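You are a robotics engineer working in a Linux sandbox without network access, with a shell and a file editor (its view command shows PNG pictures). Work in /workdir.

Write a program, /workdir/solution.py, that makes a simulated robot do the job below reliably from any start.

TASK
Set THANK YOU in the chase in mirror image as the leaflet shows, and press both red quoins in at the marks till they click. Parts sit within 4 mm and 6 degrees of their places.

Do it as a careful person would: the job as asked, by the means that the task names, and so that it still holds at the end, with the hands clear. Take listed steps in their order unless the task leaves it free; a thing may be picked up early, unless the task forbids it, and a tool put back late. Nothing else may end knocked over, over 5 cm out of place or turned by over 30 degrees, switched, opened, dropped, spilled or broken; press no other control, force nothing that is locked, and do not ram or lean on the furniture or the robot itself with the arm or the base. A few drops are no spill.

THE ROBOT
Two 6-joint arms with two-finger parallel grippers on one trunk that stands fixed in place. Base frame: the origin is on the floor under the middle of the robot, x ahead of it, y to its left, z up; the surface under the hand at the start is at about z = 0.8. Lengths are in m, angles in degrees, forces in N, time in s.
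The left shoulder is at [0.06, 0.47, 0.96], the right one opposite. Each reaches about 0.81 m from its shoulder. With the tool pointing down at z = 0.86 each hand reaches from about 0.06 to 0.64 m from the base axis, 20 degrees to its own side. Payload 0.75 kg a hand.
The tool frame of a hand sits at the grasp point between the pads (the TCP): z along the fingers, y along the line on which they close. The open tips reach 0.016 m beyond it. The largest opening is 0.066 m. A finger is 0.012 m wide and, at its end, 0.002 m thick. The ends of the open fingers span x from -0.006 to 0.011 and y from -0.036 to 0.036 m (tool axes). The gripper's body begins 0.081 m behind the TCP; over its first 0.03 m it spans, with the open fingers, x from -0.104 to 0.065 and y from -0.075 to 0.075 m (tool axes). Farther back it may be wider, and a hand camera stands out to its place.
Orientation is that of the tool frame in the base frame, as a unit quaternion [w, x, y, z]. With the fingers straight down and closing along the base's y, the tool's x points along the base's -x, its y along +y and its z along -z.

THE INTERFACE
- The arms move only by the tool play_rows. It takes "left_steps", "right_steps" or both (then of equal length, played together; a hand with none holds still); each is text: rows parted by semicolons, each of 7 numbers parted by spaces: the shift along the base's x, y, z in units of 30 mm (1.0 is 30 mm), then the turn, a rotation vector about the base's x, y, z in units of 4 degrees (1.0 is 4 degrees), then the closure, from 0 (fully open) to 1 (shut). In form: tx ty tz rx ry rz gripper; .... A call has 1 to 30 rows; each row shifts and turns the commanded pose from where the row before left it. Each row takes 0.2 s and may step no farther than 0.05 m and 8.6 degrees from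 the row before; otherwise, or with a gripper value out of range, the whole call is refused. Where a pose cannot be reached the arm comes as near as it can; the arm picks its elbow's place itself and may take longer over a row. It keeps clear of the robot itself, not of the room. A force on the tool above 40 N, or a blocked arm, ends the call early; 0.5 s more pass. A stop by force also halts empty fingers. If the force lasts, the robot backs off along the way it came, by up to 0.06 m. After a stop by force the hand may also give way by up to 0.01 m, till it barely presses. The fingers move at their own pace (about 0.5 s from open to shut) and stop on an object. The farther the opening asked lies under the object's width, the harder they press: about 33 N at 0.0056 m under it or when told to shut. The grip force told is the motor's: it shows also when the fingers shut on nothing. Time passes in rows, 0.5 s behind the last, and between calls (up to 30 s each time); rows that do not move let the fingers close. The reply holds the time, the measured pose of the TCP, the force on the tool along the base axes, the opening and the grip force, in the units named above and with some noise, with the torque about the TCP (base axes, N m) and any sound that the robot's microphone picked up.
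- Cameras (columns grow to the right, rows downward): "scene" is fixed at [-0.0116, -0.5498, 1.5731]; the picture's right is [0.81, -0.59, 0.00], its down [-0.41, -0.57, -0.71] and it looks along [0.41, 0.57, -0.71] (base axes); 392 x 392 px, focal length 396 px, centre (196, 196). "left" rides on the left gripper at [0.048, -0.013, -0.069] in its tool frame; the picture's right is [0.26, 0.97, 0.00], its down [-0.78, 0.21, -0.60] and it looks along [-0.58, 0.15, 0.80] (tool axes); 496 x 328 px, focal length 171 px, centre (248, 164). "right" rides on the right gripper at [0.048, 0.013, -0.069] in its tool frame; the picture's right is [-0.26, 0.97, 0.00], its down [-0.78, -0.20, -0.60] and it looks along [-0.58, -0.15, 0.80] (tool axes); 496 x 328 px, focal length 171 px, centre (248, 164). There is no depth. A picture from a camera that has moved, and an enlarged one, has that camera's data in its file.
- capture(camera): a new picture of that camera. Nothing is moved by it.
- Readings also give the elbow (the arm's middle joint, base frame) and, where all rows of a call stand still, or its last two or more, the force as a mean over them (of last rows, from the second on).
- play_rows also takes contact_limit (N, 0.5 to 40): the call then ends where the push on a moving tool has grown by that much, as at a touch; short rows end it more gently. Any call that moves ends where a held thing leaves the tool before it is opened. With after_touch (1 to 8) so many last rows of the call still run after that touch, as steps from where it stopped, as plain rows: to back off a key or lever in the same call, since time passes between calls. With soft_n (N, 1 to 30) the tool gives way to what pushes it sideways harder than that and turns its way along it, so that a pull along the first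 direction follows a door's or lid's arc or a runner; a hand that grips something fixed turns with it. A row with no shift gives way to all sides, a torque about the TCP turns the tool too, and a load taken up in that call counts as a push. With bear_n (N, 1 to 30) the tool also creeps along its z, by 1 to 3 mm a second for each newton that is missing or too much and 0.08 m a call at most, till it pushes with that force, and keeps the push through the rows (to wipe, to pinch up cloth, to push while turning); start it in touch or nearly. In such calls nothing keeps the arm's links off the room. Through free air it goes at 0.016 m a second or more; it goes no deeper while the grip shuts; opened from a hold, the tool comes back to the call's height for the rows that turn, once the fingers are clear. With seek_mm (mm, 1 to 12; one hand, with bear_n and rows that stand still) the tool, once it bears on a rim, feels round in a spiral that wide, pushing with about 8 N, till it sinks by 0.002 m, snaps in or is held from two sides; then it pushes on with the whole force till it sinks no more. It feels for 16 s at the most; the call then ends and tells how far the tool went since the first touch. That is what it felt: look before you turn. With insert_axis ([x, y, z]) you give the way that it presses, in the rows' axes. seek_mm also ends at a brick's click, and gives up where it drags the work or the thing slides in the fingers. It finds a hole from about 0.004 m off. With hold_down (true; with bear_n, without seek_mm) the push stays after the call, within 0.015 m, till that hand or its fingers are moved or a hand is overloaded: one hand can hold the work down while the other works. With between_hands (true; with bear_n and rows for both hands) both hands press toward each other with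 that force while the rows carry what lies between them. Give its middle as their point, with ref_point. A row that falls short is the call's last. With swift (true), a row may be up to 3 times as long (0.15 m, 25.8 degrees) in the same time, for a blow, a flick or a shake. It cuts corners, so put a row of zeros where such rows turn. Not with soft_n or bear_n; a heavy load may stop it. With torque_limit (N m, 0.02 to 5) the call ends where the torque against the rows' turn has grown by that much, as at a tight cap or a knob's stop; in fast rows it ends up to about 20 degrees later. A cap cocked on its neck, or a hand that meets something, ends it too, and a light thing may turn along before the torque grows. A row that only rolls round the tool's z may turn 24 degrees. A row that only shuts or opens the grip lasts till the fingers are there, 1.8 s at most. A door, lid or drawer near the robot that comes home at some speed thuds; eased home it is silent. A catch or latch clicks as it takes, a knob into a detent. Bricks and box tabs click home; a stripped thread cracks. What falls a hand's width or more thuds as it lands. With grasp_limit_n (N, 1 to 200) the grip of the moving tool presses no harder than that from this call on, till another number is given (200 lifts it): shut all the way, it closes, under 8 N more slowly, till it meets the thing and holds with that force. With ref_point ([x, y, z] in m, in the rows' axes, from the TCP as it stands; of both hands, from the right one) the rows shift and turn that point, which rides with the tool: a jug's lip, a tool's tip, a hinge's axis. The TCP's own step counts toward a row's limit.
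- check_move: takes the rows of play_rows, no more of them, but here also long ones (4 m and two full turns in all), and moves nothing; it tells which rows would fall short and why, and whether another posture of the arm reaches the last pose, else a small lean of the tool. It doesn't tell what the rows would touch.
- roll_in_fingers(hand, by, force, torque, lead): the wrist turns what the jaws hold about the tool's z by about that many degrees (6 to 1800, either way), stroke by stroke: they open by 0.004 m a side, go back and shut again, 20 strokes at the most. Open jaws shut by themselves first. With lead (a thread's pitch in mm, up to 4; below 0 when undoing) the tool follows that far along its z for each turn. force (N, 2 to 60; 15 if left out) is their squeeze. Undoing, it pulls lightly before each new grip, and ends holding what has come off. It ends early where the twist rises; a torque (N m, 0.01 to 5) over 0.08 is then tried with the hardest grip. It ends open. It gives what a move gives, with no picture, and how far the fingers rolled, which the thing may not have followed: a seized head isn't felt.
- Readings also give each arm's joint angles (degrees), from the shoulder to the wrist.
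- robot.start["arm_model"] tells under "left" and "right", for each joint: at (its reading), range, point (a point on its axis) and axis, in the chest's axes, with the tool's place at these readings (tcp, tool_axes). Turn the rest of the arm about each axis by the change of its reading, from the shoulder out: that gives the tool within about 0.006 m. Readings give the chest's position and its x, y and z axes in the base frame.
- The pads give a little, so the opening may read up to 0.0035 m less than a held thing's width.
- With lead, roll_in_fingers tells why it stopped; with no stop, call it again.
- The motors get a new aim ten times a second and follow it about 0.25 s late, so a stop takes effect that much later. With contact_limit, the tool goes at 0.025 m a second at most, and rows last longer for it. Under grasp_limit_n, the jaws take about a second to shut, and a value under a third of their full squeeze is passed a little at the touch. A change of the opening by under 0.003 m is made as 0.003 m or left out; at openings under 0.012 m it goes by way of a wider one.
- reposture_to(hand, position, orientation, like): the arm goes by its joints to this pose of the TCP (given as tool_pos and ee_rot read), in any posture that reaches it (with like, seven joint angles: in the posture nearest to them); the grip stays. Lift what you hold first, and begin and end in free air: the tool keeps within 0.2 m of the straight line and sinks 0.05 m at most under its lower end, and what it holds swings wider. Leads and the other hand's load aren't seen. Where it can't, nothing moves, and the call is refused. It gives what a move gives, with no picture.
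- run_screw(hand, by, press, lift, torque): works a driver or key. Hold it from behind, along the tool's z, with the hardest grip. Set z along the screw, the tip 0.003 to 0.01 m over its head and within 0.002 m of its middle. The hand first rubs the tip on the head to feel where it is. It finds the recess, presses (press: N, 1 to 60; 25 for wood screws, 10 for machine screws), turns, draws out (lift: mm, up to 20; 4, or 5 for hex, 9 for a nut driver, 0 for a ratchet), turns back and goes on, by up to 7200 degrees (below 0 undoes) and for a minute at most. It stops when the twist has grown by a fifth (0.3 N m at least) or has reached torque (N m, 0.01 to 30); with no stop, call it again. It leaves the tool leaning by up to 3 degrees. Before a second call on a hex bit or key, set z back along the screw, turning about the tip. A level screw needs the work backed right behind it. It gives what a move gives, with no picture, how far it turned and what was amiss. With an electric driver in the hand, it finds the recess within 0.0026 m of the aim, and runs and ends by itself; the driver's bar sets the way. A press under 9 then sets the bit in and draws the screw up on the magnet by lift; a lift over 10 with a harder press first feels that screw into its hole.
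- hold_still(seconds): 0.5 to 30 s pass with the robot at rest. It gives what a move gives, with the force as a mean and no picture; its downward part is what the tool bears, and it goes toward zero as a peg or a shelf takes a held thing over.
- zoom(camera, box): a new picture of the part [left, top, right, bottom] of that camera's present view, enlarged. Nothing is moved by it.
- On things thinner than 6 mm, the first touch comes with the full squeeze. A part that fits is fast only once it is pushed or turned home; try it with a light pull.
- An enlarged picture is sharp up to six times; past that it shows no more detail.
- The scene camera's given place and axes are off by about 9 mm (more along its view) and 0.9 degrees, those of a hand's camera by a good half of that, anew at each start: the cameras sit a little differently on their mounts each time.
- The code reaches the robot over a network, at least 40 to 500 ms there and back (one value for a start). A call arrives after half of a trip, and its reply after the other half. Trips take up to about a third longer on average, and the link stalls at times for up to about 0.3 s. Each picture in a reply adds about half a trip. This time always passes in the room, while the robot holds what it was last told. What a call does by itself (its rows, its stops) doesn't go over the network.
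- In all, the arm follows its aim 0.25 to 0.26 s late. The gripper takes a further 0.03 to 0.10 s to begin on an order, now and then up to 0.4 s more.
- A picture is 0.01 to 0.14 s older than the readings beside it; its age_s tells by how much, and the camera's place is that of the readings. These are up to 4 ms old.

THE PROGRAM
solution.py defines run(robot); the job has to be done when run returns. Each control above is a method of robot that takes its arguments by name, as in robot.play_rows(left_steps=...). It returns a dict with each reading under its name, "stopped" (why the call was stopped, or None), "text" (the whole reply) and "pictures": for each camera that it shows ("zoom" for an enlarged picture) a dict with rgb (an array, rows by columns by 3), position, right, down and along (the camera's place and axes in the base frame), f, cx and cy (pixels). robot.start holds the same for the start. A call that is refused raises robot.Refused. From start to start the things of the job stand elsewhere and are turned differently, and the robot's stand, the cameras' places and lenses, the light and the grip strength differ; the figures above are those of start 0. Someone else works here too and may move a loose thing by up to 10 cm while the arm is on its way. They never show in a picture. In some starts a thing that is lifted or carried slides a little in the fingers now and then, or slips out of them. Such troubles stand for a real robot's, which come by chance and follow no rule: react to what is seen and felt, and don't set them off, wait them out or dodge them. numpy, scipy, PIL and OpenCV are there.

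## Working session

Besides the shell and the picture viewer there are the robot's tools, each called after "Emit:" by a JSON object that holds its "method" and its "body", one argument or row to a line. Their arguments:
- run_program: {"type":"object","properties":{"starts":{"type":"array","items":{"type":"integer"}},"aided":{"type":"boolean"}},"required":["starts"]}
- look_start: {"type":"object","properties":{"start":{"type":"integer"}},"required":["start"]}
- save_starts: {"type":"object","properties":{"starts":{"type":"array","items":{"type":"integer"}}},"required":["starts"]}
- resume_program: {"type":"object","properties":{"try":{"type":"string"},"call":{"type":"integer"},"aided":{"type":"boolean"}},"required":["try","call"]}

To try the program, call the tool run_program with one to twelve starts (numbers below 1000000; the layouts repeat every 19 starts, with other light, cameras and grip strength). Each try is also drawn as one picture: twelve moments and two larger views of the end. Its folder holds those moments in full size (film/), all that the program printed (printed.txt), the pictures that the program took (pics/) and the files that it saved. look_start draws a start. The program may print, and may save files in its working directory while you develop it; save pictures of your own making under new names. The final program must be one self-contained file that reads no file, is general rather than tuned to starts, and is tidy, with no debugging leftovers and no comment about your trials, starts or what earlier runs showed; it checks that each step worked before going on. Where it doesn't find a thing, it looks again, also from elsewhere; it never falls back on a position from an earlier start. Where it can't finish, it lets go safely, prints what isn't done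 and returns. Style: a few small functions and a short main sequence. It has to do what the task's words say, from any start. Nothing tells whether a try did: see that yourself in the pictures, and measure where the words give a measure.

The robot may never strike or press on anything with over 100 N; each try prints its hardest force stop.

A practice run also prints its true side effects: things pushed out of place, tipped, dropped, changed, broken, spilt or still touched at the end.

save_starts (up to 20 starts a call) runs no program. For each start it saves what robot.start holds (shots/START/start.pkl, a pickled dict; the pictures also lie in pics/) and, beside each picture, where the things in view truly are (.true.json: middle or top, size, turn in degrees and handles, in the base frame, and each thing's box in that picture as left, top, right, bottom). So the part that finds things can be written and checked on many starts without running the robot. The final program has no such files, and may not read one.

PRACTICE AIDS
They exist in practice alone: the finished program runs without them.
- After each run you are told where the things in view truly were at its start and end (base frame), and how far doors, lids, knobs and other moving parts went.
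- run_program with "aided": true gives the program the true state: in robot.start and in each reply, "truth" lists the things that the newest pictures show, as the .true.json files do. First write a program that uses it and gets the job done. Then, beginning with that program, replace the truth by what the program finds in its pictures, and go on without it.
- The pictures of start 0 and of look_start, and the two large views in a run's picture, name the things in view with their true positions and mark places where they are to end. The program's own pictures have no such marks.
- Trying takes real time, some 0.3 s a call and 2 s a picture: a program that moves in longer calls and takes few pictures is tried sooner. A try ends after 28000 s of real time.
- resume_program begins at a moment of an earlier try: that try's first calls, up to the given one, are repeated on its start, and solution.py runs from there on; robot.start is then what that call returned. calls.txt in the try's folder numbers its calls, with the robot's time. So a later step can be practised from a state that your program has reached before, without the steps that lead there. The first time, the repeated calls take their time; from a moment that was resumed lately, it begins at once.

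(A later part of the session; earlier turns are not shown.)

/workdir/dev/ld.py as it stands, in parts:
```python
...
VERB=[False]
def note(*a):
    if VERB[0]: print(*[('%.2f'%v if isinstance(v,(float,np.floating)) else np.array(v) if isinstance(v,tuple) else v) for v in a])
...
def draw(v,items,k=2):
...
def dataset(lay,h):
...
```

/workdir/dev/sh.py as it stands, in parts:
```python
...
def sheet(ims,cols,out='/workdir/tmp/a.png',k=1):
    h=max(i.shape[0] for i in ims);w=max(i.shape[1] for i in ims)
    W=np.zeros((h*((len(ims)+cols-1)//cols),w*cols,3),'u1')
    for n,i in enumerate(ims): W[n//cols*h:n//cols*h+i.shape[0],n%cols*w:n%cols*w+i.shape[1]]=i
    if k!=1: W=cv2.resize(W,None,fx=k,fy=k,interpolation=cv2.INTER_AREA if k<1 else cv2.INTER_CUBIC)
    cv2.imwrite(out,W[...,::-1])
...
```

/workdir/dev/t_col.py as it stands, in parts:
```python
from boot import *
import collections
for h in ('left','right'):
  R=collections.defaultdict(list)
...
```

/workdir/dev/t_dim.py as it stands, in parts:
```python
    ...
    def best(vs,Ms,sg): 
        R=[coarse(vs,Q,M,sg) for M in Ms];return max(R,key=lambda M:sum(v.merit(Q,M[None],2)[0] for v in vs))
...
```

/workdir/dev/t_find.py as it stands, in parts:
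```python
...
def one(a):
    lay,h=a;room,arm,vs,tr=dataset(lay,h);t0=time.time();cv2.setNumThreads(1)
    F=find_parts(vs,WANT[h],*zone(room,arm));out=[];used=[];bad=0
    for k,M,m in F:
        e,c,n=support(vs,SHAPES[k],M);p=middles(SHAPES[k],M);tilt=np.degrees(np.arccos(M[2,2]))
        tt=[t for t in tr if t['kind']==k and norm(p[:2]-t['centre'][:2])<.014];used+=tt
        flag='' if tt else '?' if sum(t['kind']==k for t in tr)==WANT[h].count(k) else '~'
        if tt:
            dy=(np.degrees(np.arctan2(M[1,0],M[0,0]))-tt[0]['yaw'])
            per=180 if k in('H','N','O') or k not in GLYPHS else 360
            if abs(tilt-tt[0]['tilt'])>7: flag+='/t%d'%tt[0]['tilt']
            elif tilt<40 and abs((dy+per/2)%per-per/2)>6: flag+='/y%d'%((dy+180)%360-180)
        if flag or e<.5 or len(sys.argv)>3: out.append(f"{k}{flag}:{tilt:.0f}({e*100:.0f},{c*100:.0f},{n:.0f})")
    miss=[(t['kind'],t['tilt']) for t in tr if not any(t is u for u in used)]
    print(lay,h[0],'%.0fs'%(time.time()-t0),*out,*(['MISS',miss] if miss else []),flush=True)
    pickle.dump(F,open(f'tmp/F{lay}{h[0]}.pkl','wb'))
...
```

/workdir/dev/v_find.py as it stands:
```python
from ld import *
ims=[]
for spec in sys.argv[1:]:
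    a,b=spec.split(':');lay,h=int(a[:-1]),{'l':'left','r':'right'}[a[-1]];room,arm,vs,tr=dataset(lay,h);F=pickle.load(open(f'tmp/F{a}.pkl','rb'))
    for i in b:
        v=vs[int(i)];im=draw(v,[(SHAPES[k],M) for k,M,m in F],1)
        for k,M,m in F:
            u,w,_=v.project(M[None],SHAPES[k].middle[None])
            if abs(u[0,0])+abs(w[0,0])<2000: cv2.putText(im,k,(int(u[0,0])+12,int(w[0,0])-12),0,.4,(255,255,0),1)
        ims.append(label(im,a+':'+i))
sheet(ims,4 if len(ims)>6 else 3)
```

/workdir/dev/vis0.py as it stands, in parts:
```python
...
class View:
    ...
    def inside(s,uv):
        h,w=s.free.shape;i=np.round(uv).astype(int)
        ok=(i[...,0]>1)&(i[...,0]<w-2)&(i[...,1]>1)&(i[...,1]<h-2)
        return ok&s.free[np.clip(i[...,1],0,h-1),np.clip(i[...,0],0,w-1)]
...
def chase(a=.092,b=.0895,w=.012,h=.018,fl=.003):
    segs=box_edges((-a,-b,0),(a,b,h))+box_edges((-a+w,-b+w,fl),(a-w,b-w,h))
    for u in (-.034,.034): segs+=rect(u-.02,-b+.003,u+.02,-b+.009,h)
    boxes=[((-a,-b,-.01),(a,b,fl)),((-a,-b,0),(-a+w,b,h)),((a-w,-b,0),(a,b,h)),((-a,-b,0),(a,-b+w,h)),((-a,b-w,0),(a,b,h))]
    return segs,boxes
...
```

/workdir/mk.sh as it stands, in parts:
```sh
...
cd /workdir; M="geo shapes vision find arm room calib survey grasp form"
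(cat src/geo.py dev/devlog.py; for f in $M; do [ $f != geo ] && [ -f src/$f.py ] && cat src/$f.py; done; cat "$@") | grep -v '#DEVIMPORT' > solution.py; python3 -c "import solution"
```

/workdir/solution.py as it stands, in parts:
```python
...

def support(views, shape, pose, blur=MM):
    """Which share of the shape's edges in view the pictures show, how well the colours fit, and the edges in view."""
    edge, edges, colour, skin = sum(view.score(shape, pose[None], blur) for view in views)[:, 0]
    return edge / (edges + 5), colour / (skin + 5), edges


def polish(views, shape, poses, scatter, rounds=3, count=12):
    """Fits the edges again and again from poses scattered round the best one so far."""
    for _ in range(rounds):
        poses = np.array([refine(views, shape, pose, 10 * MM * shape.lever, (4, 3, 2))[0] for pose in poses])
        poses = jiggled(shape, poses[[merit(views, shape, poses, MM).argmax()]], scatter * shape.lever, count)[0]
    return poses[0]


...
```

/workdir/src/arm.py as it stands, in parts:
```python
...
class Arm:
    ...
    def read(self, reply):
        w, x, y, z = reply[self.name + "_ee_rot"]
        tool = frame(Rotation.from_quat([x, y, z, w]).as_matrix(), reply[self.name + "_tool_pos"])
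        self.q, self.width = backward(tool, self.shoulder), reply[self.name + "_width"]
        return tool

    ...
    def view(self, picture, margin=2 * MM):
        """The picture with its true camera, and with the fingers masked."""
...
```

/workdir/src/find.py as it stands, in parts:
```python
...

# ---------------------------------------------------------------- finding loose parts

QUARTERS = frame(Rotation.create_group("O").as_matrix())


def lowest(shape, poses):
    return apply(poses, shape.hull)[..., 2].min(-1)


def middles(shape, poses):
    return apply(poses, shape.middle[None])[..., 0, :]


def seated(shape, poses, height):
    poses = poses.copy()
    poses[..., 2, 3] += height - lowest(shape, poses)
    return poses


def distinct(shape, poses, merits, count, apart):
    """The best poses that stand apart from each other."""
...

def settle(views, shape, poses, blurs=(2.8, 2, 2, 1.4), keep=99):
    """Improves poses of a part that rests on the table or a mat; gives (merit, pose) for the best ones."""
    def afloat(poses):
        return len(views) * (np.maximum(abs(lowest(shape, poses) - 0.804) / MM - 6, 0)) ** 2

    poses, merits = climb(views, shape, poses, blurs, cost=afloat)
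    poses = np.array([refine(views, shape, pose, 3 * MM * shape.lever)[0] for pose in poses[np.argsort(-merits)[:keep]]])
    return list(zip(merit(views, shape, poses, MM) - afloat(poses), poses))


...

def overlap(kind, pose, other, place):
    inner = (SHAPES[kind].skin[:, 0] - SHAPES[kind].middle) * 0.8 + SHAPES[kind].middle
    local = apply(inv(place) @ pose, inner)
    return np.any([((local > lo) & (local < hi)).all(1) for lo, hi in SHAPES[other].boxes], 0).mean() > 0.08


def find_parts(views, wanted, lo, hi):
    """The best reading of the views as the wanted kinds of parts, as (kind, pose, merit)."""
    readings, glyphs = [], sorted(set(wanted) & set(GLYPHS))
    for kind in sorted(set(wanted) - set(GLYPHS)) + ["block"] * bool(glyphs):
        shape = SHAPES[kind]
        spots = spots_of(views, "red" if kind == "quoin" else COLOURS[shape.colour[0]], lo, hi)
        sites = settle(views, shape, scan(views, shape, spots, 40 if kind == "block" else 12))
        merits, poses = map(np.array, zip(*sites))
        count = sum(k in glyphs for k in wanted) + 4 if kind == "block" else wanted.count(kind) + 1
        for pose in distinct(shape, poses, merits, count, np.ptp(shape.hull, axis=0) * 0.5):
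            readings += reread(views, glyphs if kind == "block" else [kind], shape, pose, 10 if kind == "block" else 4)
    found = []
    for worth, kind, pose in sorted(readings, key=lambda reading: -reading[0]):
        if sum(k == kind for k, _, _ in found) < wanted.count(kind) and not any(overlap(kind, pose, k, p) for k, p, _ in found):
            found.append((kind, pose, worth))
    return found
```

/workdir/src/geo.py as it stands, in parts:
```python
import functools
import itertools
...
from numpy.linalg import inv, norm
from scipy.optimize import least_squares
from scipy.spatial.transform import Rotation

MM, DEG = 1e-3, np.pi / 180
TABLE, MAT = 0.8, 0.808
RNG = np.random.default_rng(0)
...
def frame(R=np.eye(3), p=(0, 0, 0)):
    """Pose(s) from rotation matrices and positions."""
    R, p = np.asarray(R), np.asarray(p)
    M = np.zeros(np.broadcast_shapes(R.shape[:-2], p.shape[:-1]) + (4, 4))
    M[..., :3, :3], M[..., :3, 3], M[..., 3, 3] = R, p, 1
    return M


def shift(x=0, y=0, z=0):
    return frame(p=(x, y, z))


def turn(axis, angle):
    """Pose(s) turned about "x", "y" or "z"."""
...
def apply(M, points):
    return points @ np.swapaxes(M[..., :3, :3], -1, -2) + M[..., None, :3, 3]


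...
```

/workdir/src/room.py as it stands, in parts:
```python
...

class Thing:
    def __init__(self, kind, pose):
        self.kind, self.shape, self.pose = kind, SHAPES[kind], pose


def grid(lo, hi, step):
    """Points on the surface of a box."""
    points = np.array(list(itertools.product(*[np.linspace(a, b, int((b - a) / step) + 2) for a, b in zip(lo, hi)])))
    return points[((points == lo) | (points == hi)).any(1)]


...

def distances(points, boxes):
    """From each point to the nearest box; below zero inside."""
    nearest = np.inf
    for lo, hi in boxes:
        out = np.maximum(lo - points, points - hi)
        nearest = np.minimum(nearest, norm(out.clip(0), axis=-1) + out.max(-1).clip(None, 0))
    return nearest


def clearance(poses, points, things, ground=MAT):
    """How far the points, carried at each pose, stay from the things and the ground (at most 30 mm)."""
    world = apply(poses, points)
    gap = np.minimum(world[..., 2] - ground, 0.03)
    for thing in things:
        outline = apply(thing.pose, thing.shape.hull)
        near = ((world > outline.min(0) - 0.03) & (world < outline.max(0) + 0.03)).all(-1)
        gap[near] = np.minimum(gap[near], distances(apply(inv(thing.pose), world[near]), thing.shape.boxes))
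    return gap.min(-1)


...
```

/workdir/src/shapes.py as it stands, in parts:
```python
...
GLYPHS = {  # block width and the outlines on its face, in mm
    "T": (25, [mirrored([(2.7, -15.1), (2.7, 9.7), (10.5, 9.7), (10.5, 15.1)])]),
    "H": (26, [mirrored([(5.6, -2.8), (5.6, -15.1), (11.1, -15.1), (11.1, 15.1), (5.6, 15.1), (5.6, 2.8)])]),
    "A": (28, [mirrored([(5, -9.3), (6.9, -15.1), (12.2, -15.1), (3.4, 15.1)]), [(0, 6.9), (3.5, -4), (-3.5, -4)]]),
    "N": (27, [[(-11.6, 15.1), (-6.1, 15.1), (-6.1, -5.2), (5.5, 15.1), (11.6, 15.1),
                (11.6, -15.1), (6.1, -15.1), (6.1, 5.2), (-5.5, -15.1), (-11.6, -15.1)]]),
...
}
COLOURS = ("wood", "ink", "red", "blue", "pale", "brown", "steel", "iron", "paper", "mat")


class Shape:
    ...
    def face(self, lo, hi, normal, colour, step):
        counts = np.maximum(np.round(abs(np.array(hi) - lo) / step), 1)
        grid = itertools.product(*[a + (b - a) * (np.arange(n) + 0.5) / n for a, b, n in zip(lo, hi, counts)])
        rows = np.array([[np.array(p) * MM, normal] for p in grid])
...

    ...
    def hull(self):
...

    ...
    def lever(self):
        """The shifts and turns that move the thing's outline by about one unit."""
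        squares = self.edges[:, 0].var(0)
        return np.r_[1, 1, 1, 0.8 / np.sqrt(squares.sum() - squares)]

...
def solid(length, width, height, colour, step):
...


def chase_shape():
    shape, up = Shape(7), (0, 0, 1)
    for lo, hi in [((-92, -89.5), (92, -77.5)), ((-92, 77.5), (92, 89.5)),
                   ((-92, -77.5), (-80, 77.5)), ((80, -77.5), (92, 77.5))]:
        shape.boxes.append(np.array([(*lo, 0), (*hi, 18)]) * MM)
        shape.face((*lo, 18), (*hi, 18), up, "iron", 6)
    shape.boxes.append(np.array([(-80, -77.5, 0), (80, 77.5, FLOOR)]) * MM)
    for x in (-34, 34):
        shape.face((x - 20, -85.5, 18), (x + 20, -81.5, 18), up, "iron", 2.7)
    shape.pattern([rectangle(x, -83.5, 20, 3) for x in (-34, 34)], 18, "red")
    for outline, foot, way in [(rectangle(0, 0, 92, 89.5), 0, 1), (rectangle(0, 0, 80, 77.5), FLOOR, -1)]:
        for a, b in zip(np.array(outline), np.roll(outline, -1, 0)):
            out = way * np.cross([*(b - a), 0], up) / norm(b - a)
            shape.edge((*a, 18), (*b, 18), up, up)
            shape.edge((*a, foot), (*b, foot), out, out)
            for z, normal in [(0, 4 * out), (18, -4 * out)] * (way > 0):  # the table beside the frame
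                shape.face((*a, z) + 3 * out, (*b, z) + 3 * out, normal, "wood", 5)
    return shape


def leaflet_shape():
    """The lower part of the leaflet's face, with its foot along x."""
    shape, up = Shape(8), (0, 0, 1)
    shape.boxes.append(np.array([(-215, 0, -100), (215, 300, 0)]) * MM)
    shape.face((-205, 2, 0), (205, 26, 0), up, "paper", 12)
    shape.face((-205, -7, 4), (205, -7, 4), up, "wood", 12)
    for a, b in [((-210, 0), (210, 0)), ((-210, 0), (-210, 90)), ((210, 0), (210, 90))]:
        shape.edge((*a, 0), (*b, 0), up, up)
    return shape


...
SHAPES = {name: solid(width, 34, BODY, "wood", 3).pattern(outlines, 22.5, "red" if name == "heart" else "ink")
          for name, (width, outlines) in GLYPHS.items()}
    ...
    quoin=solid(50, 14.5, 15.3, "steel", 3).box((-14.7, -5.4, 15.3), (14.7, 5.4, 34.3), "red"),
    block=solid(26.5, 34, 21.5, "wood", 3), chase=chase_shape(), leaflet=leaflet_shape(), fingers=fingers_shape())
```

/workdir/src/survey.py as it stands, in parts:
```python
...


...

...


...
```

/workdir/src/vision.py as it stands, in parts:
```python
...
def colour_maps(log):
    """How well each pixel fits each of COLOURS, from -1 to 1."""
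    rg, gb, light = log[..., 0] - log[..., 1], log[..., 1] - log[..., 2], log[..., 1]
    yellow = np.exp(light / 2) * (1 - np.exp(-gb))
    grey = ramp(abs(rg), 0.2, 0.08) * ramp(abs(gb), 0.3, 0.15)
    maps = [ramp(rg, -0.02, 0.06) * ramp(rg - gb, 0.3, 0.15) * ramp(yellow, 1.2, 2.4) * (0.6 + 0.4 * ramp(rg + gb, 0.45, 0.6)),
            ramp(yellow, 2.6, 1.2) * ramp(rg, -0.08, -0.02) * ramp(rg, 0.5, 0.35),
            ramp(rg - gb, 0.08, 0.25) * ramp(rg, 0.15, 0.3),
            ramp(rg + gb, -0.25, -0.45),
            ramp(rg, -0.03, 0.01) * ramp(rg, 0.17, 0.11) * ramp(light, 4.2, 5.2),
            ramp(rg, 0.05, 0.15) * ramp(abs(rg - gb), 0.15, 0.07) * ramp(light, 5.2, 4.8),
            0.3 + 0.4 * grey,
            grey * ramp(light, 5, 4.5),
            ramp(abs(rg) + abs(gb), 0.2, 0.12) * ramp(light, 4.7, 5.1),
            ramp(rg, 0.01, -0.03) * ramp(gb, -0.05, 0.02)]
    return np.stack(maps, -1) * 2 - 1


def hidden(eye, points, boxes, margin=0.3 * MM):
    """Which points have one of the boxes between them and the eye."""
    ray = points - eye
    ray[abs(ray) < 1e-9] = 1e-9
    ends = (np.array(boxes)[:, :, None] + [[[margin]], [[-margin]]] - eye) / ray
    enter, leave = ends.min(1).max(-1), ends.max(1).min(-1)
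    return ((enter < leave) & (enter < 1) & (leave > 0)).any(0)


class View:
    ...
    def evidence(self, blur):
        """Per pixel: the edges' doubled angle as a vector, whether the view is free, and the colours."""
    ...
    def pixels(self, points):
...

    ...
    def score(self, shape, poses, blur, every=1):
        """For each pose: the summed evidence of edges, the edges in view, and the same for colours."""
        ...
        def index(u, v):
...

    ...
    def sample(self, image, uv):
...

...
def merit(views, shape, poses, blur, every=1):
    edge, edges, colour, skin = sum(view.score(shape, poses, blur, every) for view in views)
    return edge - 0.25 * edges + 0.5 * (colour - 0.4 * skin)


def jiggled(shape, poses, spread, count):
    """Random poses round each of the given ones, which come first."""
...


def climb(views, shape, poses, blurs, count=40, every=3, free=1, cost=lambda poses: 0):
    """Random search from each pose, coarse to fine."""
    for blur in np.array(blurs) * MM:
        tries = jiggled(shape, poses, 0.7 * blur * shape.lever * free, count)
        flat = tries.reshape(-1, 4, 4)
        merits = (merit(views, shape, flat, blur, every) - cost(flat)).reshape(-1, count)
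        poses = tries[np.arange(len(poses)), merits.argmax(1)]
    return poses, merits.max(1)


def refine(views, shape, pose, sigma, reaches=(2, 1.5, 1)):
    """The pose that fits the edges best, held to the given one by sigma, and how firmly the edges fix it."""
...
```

```bash
cd /workdir && python3 - <<'EOF'
s=open('src/shapes.py').read()
s=s.replace('''COLOURS = ("wood", "ink", "red", "blue", "pale", "brown", "steel", "iron", "paper", "mat")
''','''COLOUR_BOUNDS = {  # soft planes in the logarithms of red/green, green/blue and brightness
    "wood": [(38, -3, -1.8, -5.5), (-42, 48, 1.9, -2.7), (-4, -28, 0.3, 23)],
    "ink": [(58, -56, -4, 4.3), (-26, -40, -0.5, 16.6), (-27, 44, -0.1, 3.1)],
    "brown": [(64, -62, -3.9, 3.8), (-45, 21, 1.1, 12.2), (16, 42, 3.8, -4.4)],
    "pale": [(68, 10, 7, -2.1), (-40, -37, -6.1, 17.2), (-46, 50, 3.6, -2.1), (25, -31, -0.2, 6.9)],
    "red": [(23, -26, 0.9, -3.5), (-1, 44, 2.1, 4)],
    "blue": [(-26, 32, 2.2, 8.3), (-1, -40, -1.5, -4.3)],
    "iron": [(30, 0, 0, 4), (-30, 0, 0, 4), (0, 25, 0, 5.5), (0, -25, 0, 5.5), (0, 0, -8, 2)],
    "table": [(40, 0, 0, -1), (-20, 20, 0, 4), (0, 15, 2, -1)],
    "paper": [(-40, -40, 0, 7), (0, 0, 10, -4)],
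    "mat": [(-100, 0, 0, -1), (0, 50, 0, 1)],
    "steel": [(0, 0, 0, 0.3)],
}
COLOURS = [*COLOUR_BOUNDS, "type"]  # type is wood or ink
''')
s=s.replace('normal, "wood", 5)','normal, "table", 5)').replace('up, "wood", 12)','up, "table", 12)')
s=s.replace('block=solid(26.5, 34, 21.5, "wood", 3)','block=solid(26.5, 34, 21, "type", 3)')
open('src/shapes.py','w').write(s)

s=open('src/vision.py').read()
a=s.index('    rg, gb, light = log');b=s.index('def hidden')
s=s[:a]+'''    red, green, blue = np.moveaxis(log, -1, 0)
    tones = np.stack([red - green, green - blue, green - 4.5, np.ones_like(red)])
    maps = [expit(np.tensordot(np.float32(planes), tones, 1)).prod(0) for planes in COLOUR_BOUNDS.values()]
    return np.stack(maps + [np.maximum(maps[0], maps[1])], -1) * 2 - 1


'''+s[b:]
s=s.replace('0.5 * (colour - 0.4 * skin)','0.5 * (colour - 0.15 * skin)')
open('src/vision.py','w').write(s)
s=open('src/geo.py').read()
s=s.replace('from scipy.optimize import least_squares\n','').replace('import Rotation\n','import Rotation\nfrom scipy.special import expit\n')
open('src/geo.py','w').write(s)

s=open('src/find.py').read()
a=s.index('def settle');b=s.index('def overlap')
s=s[:a]+'''def oddness(shape, poses):
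    """The price of poses in which a part floats, is sunk in the table or stands on its face."""
    afloat = np.maximum(abs(lowest(shape, poses) - 0.804) / MM - 6, 0)
    return 3 * afloat ** 2 + 200 * (poses[:, 2, 2] < -0.4)


def hunt(views, shape, poses, count, cost=oddness):
    """Whittles many guesses down to the best few, improving them on the way."""
    for blur, every, tries, keep in [(2.8, 5, 1, 60), (2.8, 5, 12, 20), (2, 4, 20, 8), (2, 3, 30, 4), (1.4, 2, 40, 2), (1, 2, 40, 1)]:
        poses, merits = climb(views, shape, poses, [blur], tries, every, cost=lambda poses: cost(shape, poses))
        poses, merits = poses[np.argsort(-merits)], -np.sort(-merits)
        cells, seen = np.round(middles(shape, poses[:20000])[:, :2] / 0.02), collections.Counter()
        ranks = np.array([seen.update([cell]) or seen[cell] for cell in map(tuple, cells)])
        poses = poses[np.flatnonzero(ranks <= keep * (1 if count > 2 else 99))[:keep * count]]
    return np.array([refine(views, shape, pose, 3 * MM * shape.lever)[0] for pose in poses])


def resting(shape, spots, count):
    """Random poses of a part that stands, lies or leans over one of the spots."""
    rests = QUARTERS[(abs(QUARTERS[:, 2, :3]) @ np.ptp(shape.hull, axis=0) < 0.04) & (QUARTERS[:, 2, 2] > -0.5)]
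    odds = 1 + 3 * rests[:, 2, 2].round()
    poses = turn("z", RNG.uniform(0, 2 * np.pi, count)) @ RNG.choice(rests, count, p=odds / odds.sum()) @ shift(*-shape.middle)
    poses = jiggled(shape, poses, RNG.uniform(0, 3 * MM, (count, 1, 1)) * shape.lever * (RNG.random((count, 1, 1)) < 0.6), 2)[:, 1]
    poses[:, :2, 3] += RNG.choice(spots, count) + RNG.uniform(-2 * MM, 2 * MM, (count, 2))
    return seated(shape, poses, RNG.uniform(TABLE, MAT + MM, count))


def spots_of(views, colour, lo, hi):
    """The places between lo and hi where the views show the most of that colour."""
    grid = np.mgrid[lo[0]:hi[0]:4 * MM, lo[1]:hi[1]:4 * MM, 0.818:0.819].reshape(3, -1).T
    shown, seen = sum(view.sample(view.evidence(3)[1:-1, 1:-1, [3 + COLOURS.index(colour), 2]],
                                  view.pixels(apply(inv(view.camera), grid))[None])[0] for view in views).T
    worth = (shown + seen) / (seen + 1)
    return grid[worth >= np.percentile(worth, 87 if colour == "type" else 94), :2]


def seeing(views, shape, pose):
    return [view for view in views if view.score(shape, pose[None], 2 * MM, 3)[1, 0] > 5] or views


def reread(views, kinds, shape, pose):
    """The best readings of a found thing as each of the kinds and with each of its faces up, as (merit, kind, pose)."""
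    views, options = seeing(views, shape, pose), []
    for kind in kinds:
        poses = pose @ shift(*shape.middle) @ QUARTERS @ shift(*-SHAPES[kind].middle)
        poses = poses[oddness(SHAPES[kind], poses) < 200]
        if len(poses):
            poses, merits = climb(views, SHAPES[kind], poses, (2, 1.4), 20, 2)
            options += zip(merits, [kind] * len(poses), poses)
    readings = []
    for _, kind, pose in sorted(options, key=lambda option: -option[0])[:8]:
        pose = refine(views, SHAPES[kind], climb(views, SHAPES[kind], pose[None], (1.4, 1, 1), 60, 1)[0][0], 3 * MM * shape.lever)[0]
        readings.append((merit(views, SHAPES[kind], pose[None], MM)[0] - oddness(SHAPES[kind], pose[None])[0], kind, pose))
    return readings


'''+s[b:]
a=s.index('def find_parts')
s=s[:a]+'''def find_parts(views, wanted, lo, hi):
    """The best reading of the views as the wanted kinds of parts, as (kind, pose, merit)."""
    readings, glyphs = [], sorted(set(wanted) & set(GLYPHS))
    for kind in sorted(set(wanted) - set(GLYPHS)) + ["block"] * bool(glyphs):
        shape, count = SHAPES[kind], sum(k in glyphs for k in wanted) + 6 if kind == "block" else wanted.count(kind) + 2
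        spots = spots_of(views, {"quoin": "red", "border": "type"}.get(kind, COLOURS[shape.colour[0]]), lo, hi)
        poses = hunt(views, shape, resting(shape, spots, 60000), 3 * count)
        merits = merit(views, shape, poses, MM) - oddness(shape, poses)
        for pose in distinct(shape, poses, merits, count, np.ptp(shape.hull, axis=0) * 0.7):
            readings += reread(views, glyphs if kind == "block" else [kind], shape, pose)
    found = []
    for worth, kind, pose in sorted(readings, key=lambda reading: -reading[0]):
        if sum(k == kind for k, _, _ in found) < wanted.count(kind) and not any(overlap(kind, pose, k, p) for k, p, _ in found):
            found.append((kind, pose, worth))
    return found
'''
open('src/find.py','w').write(s)
s=open('src/vision.py').read()
s=s.replace('''        merits = (merit(views, shape, flat, blur, every) - cost(flat)).reshape(-1, count)
''','''        merits = np.concatenate([merit(views, shape, part, blur, every) - cost(part) for part in np.array_split(flat, len(flat) // 1000 + 1)])
        merits = merits.reshape(-1, count)
''')
open('src/vision.py','w').write(s)
s=open('src/geo.py').read()
s=s.replace('import functools','import collections\nimport functools');open('src/geo.py','w').write(s)
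s=open('dev/t_find.py').read()
s=s.replace("if flag or e<.5 or","if flag.strip('~') or flag and (e<.55 and k!='quoin' or e<.42 or 4<tilt%90<86) or e<.41 or")
open('dev/t_find.py','w').write(s)
EOF
time python3 dev/t_find.py "range(19)" lr
```

```text
0 r 10s
0 l 13s quoin~:2(36,39,344) heart?:81(20,-42,163) MISS [('heart', 22)]
1 l 12s quoin~:101(45,41,289) heart?:91(22,-72,93) Y?:90(18,-86,102) MISS [('Y', 30), ('heart', 22)]
1 r 9s border?:1(43,41,608) border/t0:107(47,-7,383) MISS [('border', 0)]
2 r 8s border/t0:105(50,34,518) spacer~:1(55,62,326)
2 l 11s heart?:69(20,-89,110) heart?:71(9,-62,115) MISS [('heart', 25), ('heart', 0)]
3 r 9s border:1(39,32,455)
3 l 12s quoin~:89(40,33,879) quoin~:72(47,36,371) heart?:89(12,-84,167) MISS [('heart', 0)]
4 r 10s spacer~:37(36,82,291)
4 l 12s quoin~:93(42,27,422) H?:91(9,-92,142) heart?:89(6,-93,167) heart?:90(6,-93,189) MISS [('H', 0), ('heart', 0), ('heart', 21)]
5 r 11s blue~:1(53,74,342) border?:103(48,-41,305) MISS [('border', 90)]
5 l 14s heart?:96(10,-87,131) MISS [('heart', 13)]
6 r 11s
6 l 13s quoin~:114(37,-0,593) heart?:99(30,-48,156) heart?:91(23,-72,208) MISS [('heart', 15), ('heart', 0)]
7 r 8s side/t0:12(62,85,335) border/t0:113(42,22,482) spacer~:19(41,82,237)
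7 l 13s quoin~:86(42,34,528) quoin~:94(40,39,454) heart?:100(17,-89,99) MISS [('heart', 0)]
8 r 10s border?:11(38,45,601) border/t0:99(35,16,458) MISS [('border', 12)]
8 l 14s quoin~:94(46,35,649) U?:90(41,58,375) quoin~:2(35,36,504) heart?:88(46,84,168) MISS [('U', 90), ('heart', 90)]
9 r 10s border/t0:97(49,24,440) spacer/t90:81(68,14,228)
9 l 13s heart?:76(8,-94,199) MISS [('heart', 0)]
10 r 10s border/t0:75(57,10,358) border/t0:9(40,29,628)
10 l 13s heart?:80(4,-92,164) MISS [('heart', 0)]
11 r 9s spacer~:94(60,70,286) border/t0:111(43,29,493) border?:3(38,22,537) MISS [('border', 0)]
11 l 14s heart?:92(12,-92,168) heart?:93(9,-93,214) MISS [('heart', 0), ('heart', 0)]
12 l 13s quoin~:94(52,33,495) quoin~:94(46,37,441)
12 r 10s border/t0:111(42,-15,620)
13 r 10s border/t0:69(52,-0,426) spacer~:83(48,73,252) border?:100(44,-31,524) MISS [('border', 0), ('spacer', 0)]
13 l 14s heart?:88(28,-70,177) MISS [('heart', 15)]
14 r 11s side/t0:9(58,77,305)
14 l 14s quoin~:111(43,8,412) Y?:106(21,-92,185) T?:88(17,-91,172) heart?:96(16,-93,260) heart?:80(8,-93,153) MISS [('T', 90), ('heart', 0), ('Y', 90), ('heart', 0)]
15 r 11s border/t0:98(46,50,461)
15 l 14s quoin~:77(46,40,449)
16 r 11s
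16 l 14s K:1(40,41,461) quoin~:91(37,33,511)
17 r 10s spacer~:5(67,82,397)
17 l 13s quoin~:94(43,39,371) heart?:107(15,-66,200) MISS [('heart', 0)]
18 r 11s
18 l 15s A:13(41,61,510) quoin~:93(41,21,650) quoin~:76(38,39,548) heart?:91(23,-63,226) MISS [('heart', 0)]
real	3m42.118s
user	7m5.169s
sys	0m10.850s
```

```bash
cd /workdir && python3 - <<'EOF'
s=open('src/shapes.py').read()
s=s.replace('# type is wood or ink','# type is wood, ink or red')
s=s.replace('block=solid(26.5, 34, 21, "type", 3),','block=solid(26.5, 34, 21, "type", 3), stick=solid(132, 13, 21, "type", 4.5),\n   ')
s=s.replace('''        return np.r_[1, 1, 1, 0.8 / np.sqrt(squares.sum() - squares)]''','''        return np.r_[1 + 30 * np.sqrt(squares) - 30 * np.sqrt(squares.min()), 0.8 / np.sqrt(squares.sum() - squares)]''') if 0 else s
open('src/shapes.py','w').write(s)
s=open('src/vision.py').read()
s=s.replace('[np.maximum(maps[0], maps[1])]','[np.max(maps[:3], 0)]');open('src/vision.py','w').write(s)
s=open('src/shapes.py').read()
red='''    "red": [(23, -26, 0.9, -3.5), (-1, 44, 2.1, 4)],
'''
s=s.replace(red,'').replace('    "brown": [',red+'    "brown": [');open('src/shapes.py','w').write(s)

s=open('src/find.py').read()
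s=s.replace('''    return 3 * afloat ** 2 + 200 * (poses[:, 2, 2] < -0.4)
''','''    leaning = np.minimum((1 - abs(poses[:, 2, :3]).max(1)) / 0.004, 1)
    return 3 * afloat ** 2 + 8 * leaning + 200 * (poses[:, 2, 2] < -0.4)


def levelled(shape, poses):
    """The poses turned about the part's middle to lie flat on their lowest face."""
    R = poses[:, :3, :3]
    axis = R[np.arange(len(R)), :, abs(R[:, 2]).argmax(1)]
    spin = np.cross(axis * np.sign(axis[:, 2:]), (0, 0, 1))
    spin *= (np.arccos(abs(axis[:, 2]).clip(0, 1)) / (norm(spin, axis=1) + 1e-9))[:, None]
    return frame(Rotation.from_rotvec(spin).as_matrix() @ R, middles(shape, poses)) @ shift(*-shape.middle)
''').replace('floats, is sunk in the table or stands on its face','leans, floats, is sunk in the table or stands on its face')
a=s.index('def reread');b=s.index('def overlap')
s=s[:a]+'''def reread(views, kinds, shape, pose):
    """The best readings of a found thing as each of the kinds and with each of its faces up, as (merit, kind, pose)."""
    views, options = seeing(views, shape, pose), []
    sites = np.r_[pose[None], levelled(shape, pose[None])]
    if np.ptp(shape.hull[:, 0]) > 0.1:
        sites = (sites[:, None] @ frame(p=np.outer(range(-12, 13, 6), (MM, 0, 0)))).reshape(-1, 4, 4)
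    for kind in kinds:
        new = SHAPES[kind]
        poses = (sites[:, None] @ shift(*shape.middle) @ QUARTERS @ shift(*-new.middle)).reshape(-1, 4, 4)
        poses = poses[np.argsort(oddness(new, poses) - merit(views, new, poses, 2 * MM, 2))[:max(10, 60 // len(kinds))]]
        poses, merits = climb(views, new, poses, (2, 1.4, 1.4), 25, 2, cost=functools.partial(oddness, new))
        options += zip(merits, [kind] * len(poses), poses)
    readings = []
    for _, kind, pose in sorted(options, key=lambda option: -option[0])[:10]:
        new = SHAPES[kind]
        pose = refine(views, new, climb(views, new, pose[None], (1.4, 1, 1), 60, 1)[0][0], 3 * MM * new.lever)[0]
        readings.append((merit(views, new, pose[None], MM)[0] - oddness(new, pose[None])[0], kind, pose))
    return readings


'''+s[b:]
a=s.index('    readings, glyphs = [], sorted');b=s.index('    found = []')
s=s[:a]+'''    readings, families = [], collections.defaultdict(list)
    for kind in wanted:
        families["block" if kind in GLYPHS else "stick" if kind == "border" else kind].append(kind)
    for family, kinds in families.items():
        shape, count = SHAPES[family], int(1.4 * len(kinds) + 2)
        spots = spots_of(views, "red" if family == "quoin" else COLOURS[shape.colour[0]], lo, hi)
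        poses = hunt(views, shape, resting(shape, spots, 60000), 3 * count)
        merits = merit(views, shape, poses, MM) - oddness(shape, poses)
        for pose in distinct(shape, poses, merits, count, np.ptp(shape.hull, axis=0) * 0.7):
            readings += reread(views, sorted(set(kinds)), shape, pose)
'''+s[b:]
s=s.replace('87 if colour == "type" else 94','85 if colour == "type" else 94')
open('src/find.py','w').write(s)
EOF
time python3 dev/t_find.py "range(19)" lr
```

```text
0 r 12s
0 l 15s quoin~:3(37,38,335)
1 l 15s quoin~:99(44,42,291) Y:27(38,42,248) A/t22:14(45,47,145)
1 r 13s
2 r 12s spacer~:0(55,63,325) border/t0:105(50,34,520)
2 l 16s
3 r 13s
3 l 16s quoin~:90(41,33,879) quoin~:72(47,36,372)
4 r 11s spacer~:33(36,80,294)
4 l 14s H?:90(51,75,270) U?:91(13,-93,184) MISS [('H', 0), ('U', 90)]
5 r 12s blue~:1(54,74,340) border?:102(50,-41,305) MISS [('border', 90)]
5 l 15s
6 r 13s
6 l 16s quoin~:113(36,-0,594)
7 r 12s spacer~:89(42,79,239)
7 l 16s quoin~:90(42,34,541) quoin~:90(41,40,450)
8 r 13s border?:11(43,51,597) border:4(40,28,615) MISS [('border', 12)]
8 l 16s U?:90(43,74,319) quoin~:4(35,36,500) heart?:99(13,-82,69) MISS [('U', 90), ('heart', 90)]
9 r 12s spacer/t90:99(68,12,228)
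9 l 16s H?:107(17,-47,275) MISS [('H', 19)]
10 r 12s border/t0:10(57,38,440)
10 l 16s
11 r 12s
11 l 16s
12 l 16s quoin~:94(52,33,495) quoin~:94(46,37,441)
12 r 13s
13 r 13s spacer~:84(45,73,262) MISS [('spacer', 0)]
13 l 16s
14 r 11s
14 l 16s H?:88(54,65,293) quoin~:111(43,7,412) T?:86(20,-90,175) Y?:91(19,-91,178) MISS [('T', 90), ('H', 0), ('Y', 90)]
15 l 15s quoin~:2(42,40,578) T?:90(49,82,297) quoin~:77(46,40,449) heart?:77(11,-92,155) MISS [('T', 0), ('heart', 90)]
15 r 12s
16 r 12s
16 l 15s K:2(41,41,462) quoin~:91(37,33,511)
17 l 14s quoin~:94(44,39,371)
17 r 11s spacer~:5(67,83,396) MISS [('border', 90)]
18 r 11s
18 l 15s A:13(41,61,508) quoin~:90(41,20,669) quoin~:76(39,39,550)
real	4m24.531s
user	8m26.465s
sys	0m10.730s
```

```bash
cd /workdir && python3 dev/v_find.py 5r:01 8r:01 13r:01 2r:01 4r:01 7r:01
```

```text
(no output)
```

View /workdir/tmp/a.png

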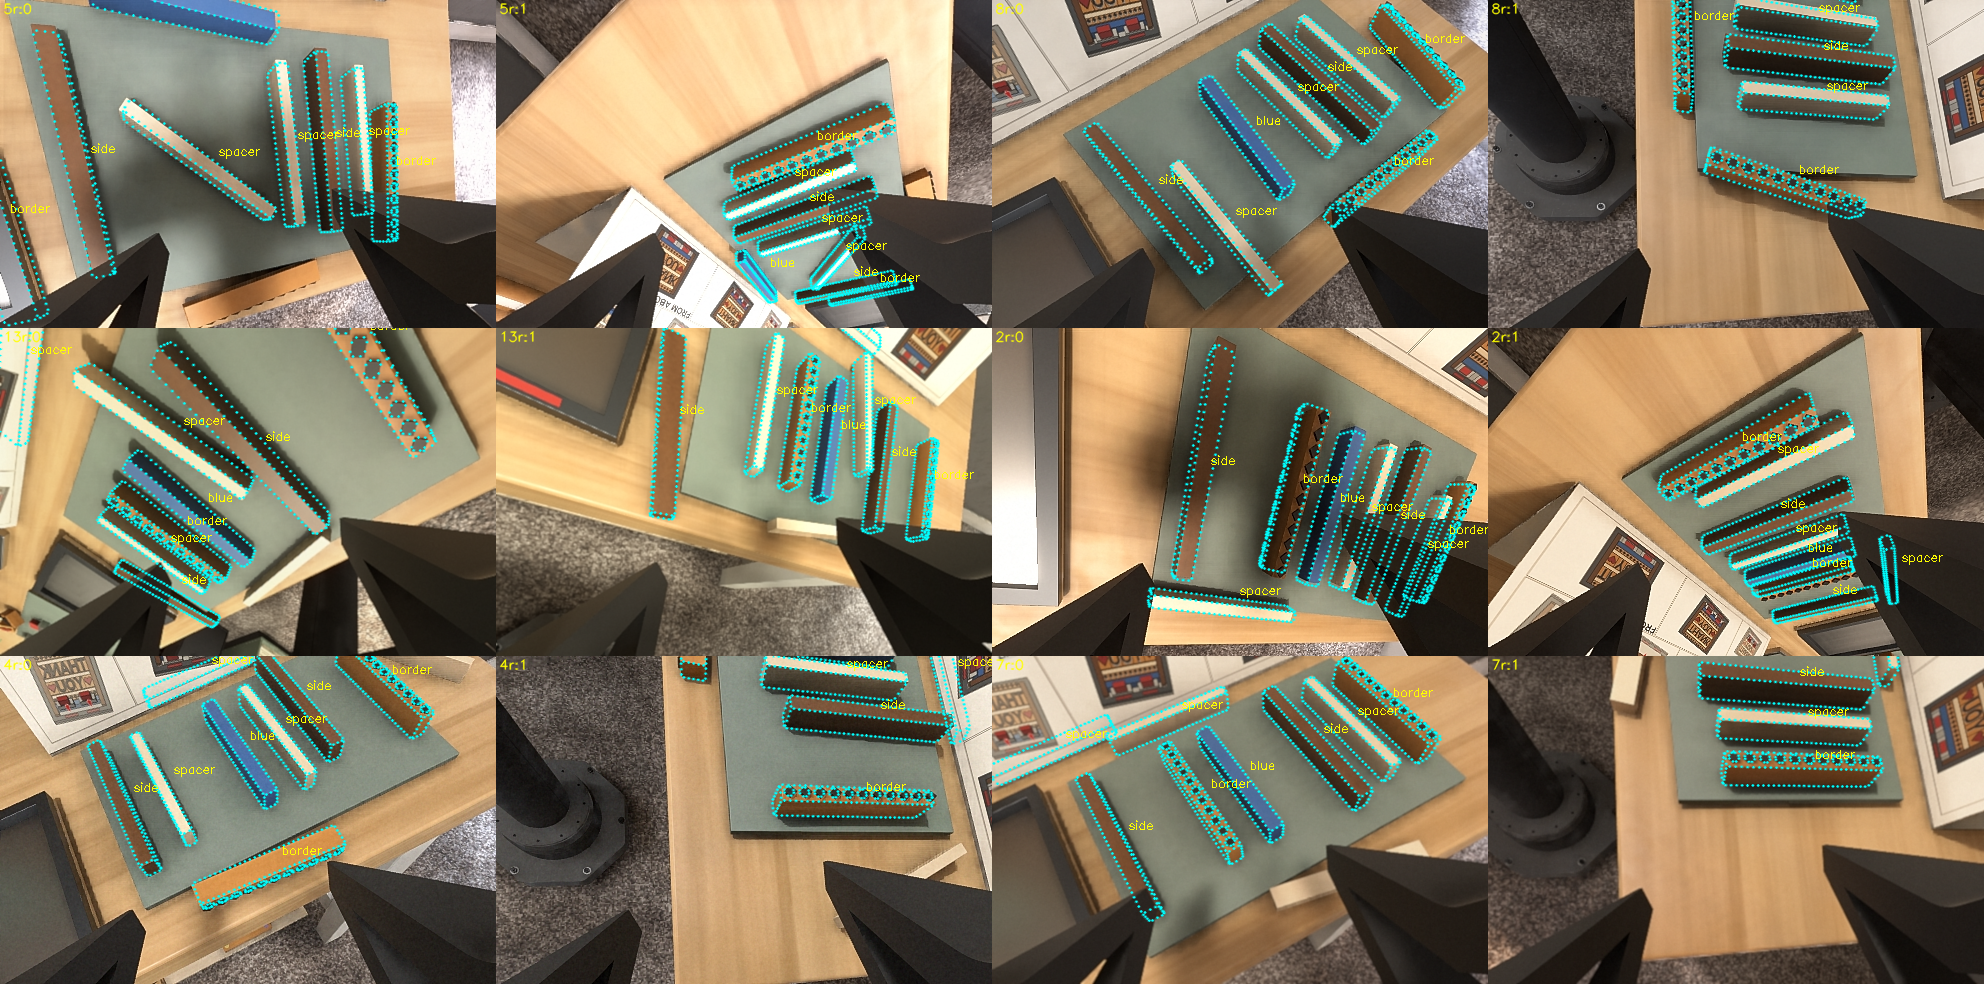

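```bash
cd /workdir && python3 - <<'EOF'
s=open('src/find.py').read()
s=s.replace('''# ---------------------------------------------------------------- finding loose parts
''','''# ---------------------------------------------------------------- finding loose parts

class Thing:
    """Something on the table; its readings hold a (merit, pose) for each kind that it might be."""

    def __init__(self, kind, pose, readings=None):
        self.kind, self.pose, self.readings = kind, pose, readings

    @property
    def shape(self):
        return SHAPES[self.kind]

    @property
    def middle(self):
        return middles(self.shape, self.pose)

''')
a=s.index('def spots_of');b=s.index('def seeing')
s=s[:a]+'''def colour_share(views, colour, points):
    """In what share of the views each point shows that colour."""
    shown, seen = sum(view.sample(view.evidence(3)[1:-1, 1:-1, [3 + COLOURS.index(colour), 2]],
                                  view.pixels(apply(inv(view.camera), points))[None])[0] for view in views).T
    return (shown + seen) / (2 * seen + 0.6)


def support(views, shape, pose, blur=MM):
    """Which share of the shape's edges in view the pictures show, how well the colours fit, and the edges in view."""
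    edge, edges, colour, skin = sum(view.score(shape, pose[None], blur) for view in views)[:, 0]
    return edge / (edges + 5), colour / (skin + 5), edges


'''+s[b:]
a=s.index('def reread')
s=s[:a]+'''def reread(views, kinds, shape, pose):
    """A found thing read as each of the kinds, with any of its faces up."""
    views, readings = seeing(views, shape, pose), {}
    sites = np.r_[pose[None], levelled(shape, pose[None])]
    if np.ptp(shape.hull[:, 0]) > 0.1:
        sites = (sites[:, None] @ frame(p=np.outer(range(-12, 13, 6), (MM, 0, 0)))).reshape(-1, 4, 4)
    for kind in kinds:
        new = SHAPES[kind]
        cost = functools.partial(oddness, new)
        poses = (sites[:, None] @ shift(*shape.middle) @ QUARTERS @ shift(*-new.middle)).reshape(-1, 4, 4)
        poses = poses[np.argsort(cost(poses) - merit(views, new, poses, 2.8 * MM, 2))[:max(12, 60 // len(kinds))]]
        poses, merits = climb(views, new, poses, (2, 2, 1.4), 20, 2, cost=cost)
        poses = climb(views, new, poses[np.argsort(-merits)[:max(2, 8 // len(kinds))]], (1.4, 1, 1), 50, 1, cost=cost)[0]
        poses = np.array([refine(views, new, pose, 3 * MM * new.lever)[0] for pose in poses])
        merits = merit(views, new, poses, MM) - cost(poses)
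        readings[kind] = merits.max(), poses[merits.argmax()]
    kind = max(readings, key=lambda kind: readings[kind][0])
    return Thing(kind, readings[kind][1], readings)


def distances(points, boxes):
    """From each point to the nearest box; below zero inside."""
    nearest = np.inf
    for lo, hi in boxes:
        out = np.maximum(lo - points, points - hi)
        nearest = np.minimum(nearest, norm(out.clip(0), axis=-1) + out.max(-1).clip(None, 0))
    return nearest


def overlap(thing, other):
    return (distances(apply(inv(other.pose) @ thing.pose, thing.shape.skin[:, 0]), other.shape.boxes) < -MM).mean() > 0.04


def assign(things, wanted):
    """Gives out the wanted kinds among the things so that their readings fit best."""
    merits = np.array([[max(thing.readings.get(kind, [0])[0], 0) for kind in wanted] for thing in things]).reshape(-1, len(wanted))
    chosen = [(things[i], wanted[j]) for i, j in zip(*linear_sum_assignment(-merits)) if merits[i, j] > 0]
    for thing, kind in chosen:
        thing.kind, thing.pose = kind, thing.readings[kind][1]
    return [thing for thing, _ in chosen]


def find_parts(views, wanted, lo, hi, known):
    """The wanted kinds of parts that the views show between lo and hi, beside the known things."""
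    grid = np.mgrid[lo[0]:hi[0]:4 * MM, lo[1]:hi[1]:4 * MM, 0.818:0.819].reshape(3, -1).T
    for thing in known:
        grid = grid[distances(apply(inv(thing.pose), grid), thing.shape.boxes) > 3 * MM]
    things, families = [], collections.defaultdict(list)
    for kind in wanted:
        families["block" if kind in GLYPHS else "stick" if kind == "border" else kind].append(kind)
    for family, kinds in families.items():
        shape, count = SHAPES[family], int(1.4 * len(kinds) + 3)
        shares = colour_share(views, "red" if family == "quoin" else COLOURS[shape.colour[0]], grid)
        spots = grid[np.argsort(-shares)[:400 + 110 * len(kinds)], :2]
        poses = hunt(views, shape, resting(shape, spots, 60000), 3 * count)
        merits = merit(views, shape, poses, MM) - oddness(shape, poses)
        things += [reread(views, sorted(set(kinds)), shape, pose) for pose in distinct(shape, poses, merits, count, np.ptp(shape.hull, axis=0) * 0.4)]
    found = []
    for thing in sorted(things, key=lambda thing: -thing.readings[thing.kind][0]):
        edges, colours, _ = support(views, thing.shape, thing.pose)
        if edges > 0.28 and colours > -0.1 and not any(overlap(thing, other) for other in known + found):
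            found.append(thing)
    return assign(found, wanted)
'''
open('src/find.py','w').write(s)
s=open('src/geo.py').read()
s=s.replace('from scipy.spatial','from scipy.optimize import linear_sum_assignment\nfrom scipy.spatial');open('src/geo.py','w').write(s)
s=open('src/room.py').read()
a=s.index('class Thing');b=s.index('def grid');s=s[:a]+s[b:]
a=s.index('def distances');b=s.index('def clearance');s=s[:a]+s[b:]
open('src/room.py','w').write(s)
s=open('src/calib.py').read()
a=s.index('def support');b=s.index('def polish');s=s[:a]+s[b:]
open('src/calib.py','w').write(s)
s=open('src/shapes.py').read()
s=s.replace('(-215, 0, -100), (215, 300, 0)','(-215, -50, -100), (215, 300, 0)')
open('src/shapes.py','w').write(s)
s=open('src/survey.py').read()
s+='''

def find_leaflet(room, views):
    shape, count = SHAPES["leaflet"], 20000
    foot = frame(p=room.leaflet.pose[:3, 3] + RNG.normal(size=(count, 3)) * (0.04, 0.04, 0))
    poses = foot @ turn("z", RNG.normal(-np.pi / 2, 0.08, count)) @ turn("x", 62 * DEG)
    poses = climb(views, shape, poses, [5], 1, 2)
    pose = polish(views, shape, poses[0][np.argsort(-poses[1])[:10]], 3 * MM)
    note("leaflet", pose[:3, 3] - room.chase.pose[:3, 3], np.arctan2(pose[1, 0], pose[0, 0]) / DEG, np.arccos(pose[2, 2]) / DEG, support(views, shape, pose))  #DEV
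    if support(views, shape, pose)[0] > 0.3:
        room.leaflet.pose = pose
'''
open('src/survey.py','w').write(s)
EOF
cat > dev/t_leaf.py <<'EOF'
from ld import *
VERB[0]=1;ims=[]
for lay in range(19):
    room,arm,vs,tr=dataset(lay,'right');find_leaflet(room,vs);pickle.dump(room.leaflet.pose,open(f'tmp/leaf{lay}.pkl','wb'))
    v=max(vs,key=lambda v:v.score(SHAPES['leaflet'],room.leaflet.pose[None],MM)[1,0]);ims.append(draw(v,[(SHAPES['leaflet'],room.leaflet.pose,(255,0,255))],1))
sheet(ims[:8],4)
EOF
python3 dev/t_leaf.py
```

```text
leaflet [ 0.13 -0.26  0.01] -90.39 56.11 [   0.76    0.72  156.92]
leaflet [ 0.15 -0.25  0.00] -90.95 60.88 [   0.70    0.66  177.52]
leaflet [ 0.14 -0.29  0.00] -90.52 61.75 [   0.61    0.76  170.38]
leaflet [ 0.12 -0.26  0.01] -90.15 59.62 [   0.67    0.69  140.27]
leaflet [ 0.16 -0.32  0.00] -88.92 59.13 [   0.53    0.70  195.94]
leaflet [ 0.14 -0.24  0.00] -90.70 60.36 [   0.61    0.49  140.32]
leaflet [ 0.14 -0.26  0.01] -89.90 60.34 [   0.71    0.70  143.97]
leaflet [ 0.13 -0.25  0.01] -89.55 59.98 [   0.68    0.68  174.27]
leaflet [ 0.15 -0.26  0.01] -90.77 56.26 [   0.67    0.75  149.18]
leaflet [ 0.16 -0.26  0.00] -88.94 56.04 [   0.64    0.75  148.99]
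leaflet [ 0.15 -0.26  0.01] -89.76 38.92 [   0.72    0.71  121.38]
leaflet [ 0.17 -0.26  0.01] -89.84 57.61 [   0.71    0.66  163.61]
leaflet [ 0.11 -0.25  0.01] -91.03 63.03 [   0.57    0.70  176.65]
leaflet [ 0.14 -0.27  0.01] -89.47 60.86 [   0.77    0.77  165.72]
leaflet [ 0.15 -0.27  0.00] -90.93 60.40 [   0.69    0.72  141.33]
leaflet [ 0.13 -0.25  0.00] -90.23 61.75 [   0.73    0.74  187.76]
leaflet [ 0.18 -0.24  0.00] -89.51 54.71 [   0.74    0.76  100.23]
leaflet [ 0.15 -0.26 -0.00] -90.06 58.79 [   0.72    0.75  180.73]
leaflet [ 0.15 -0.24  0.01] -88.85 64.52 [   0.66    0.57  121.00]
```

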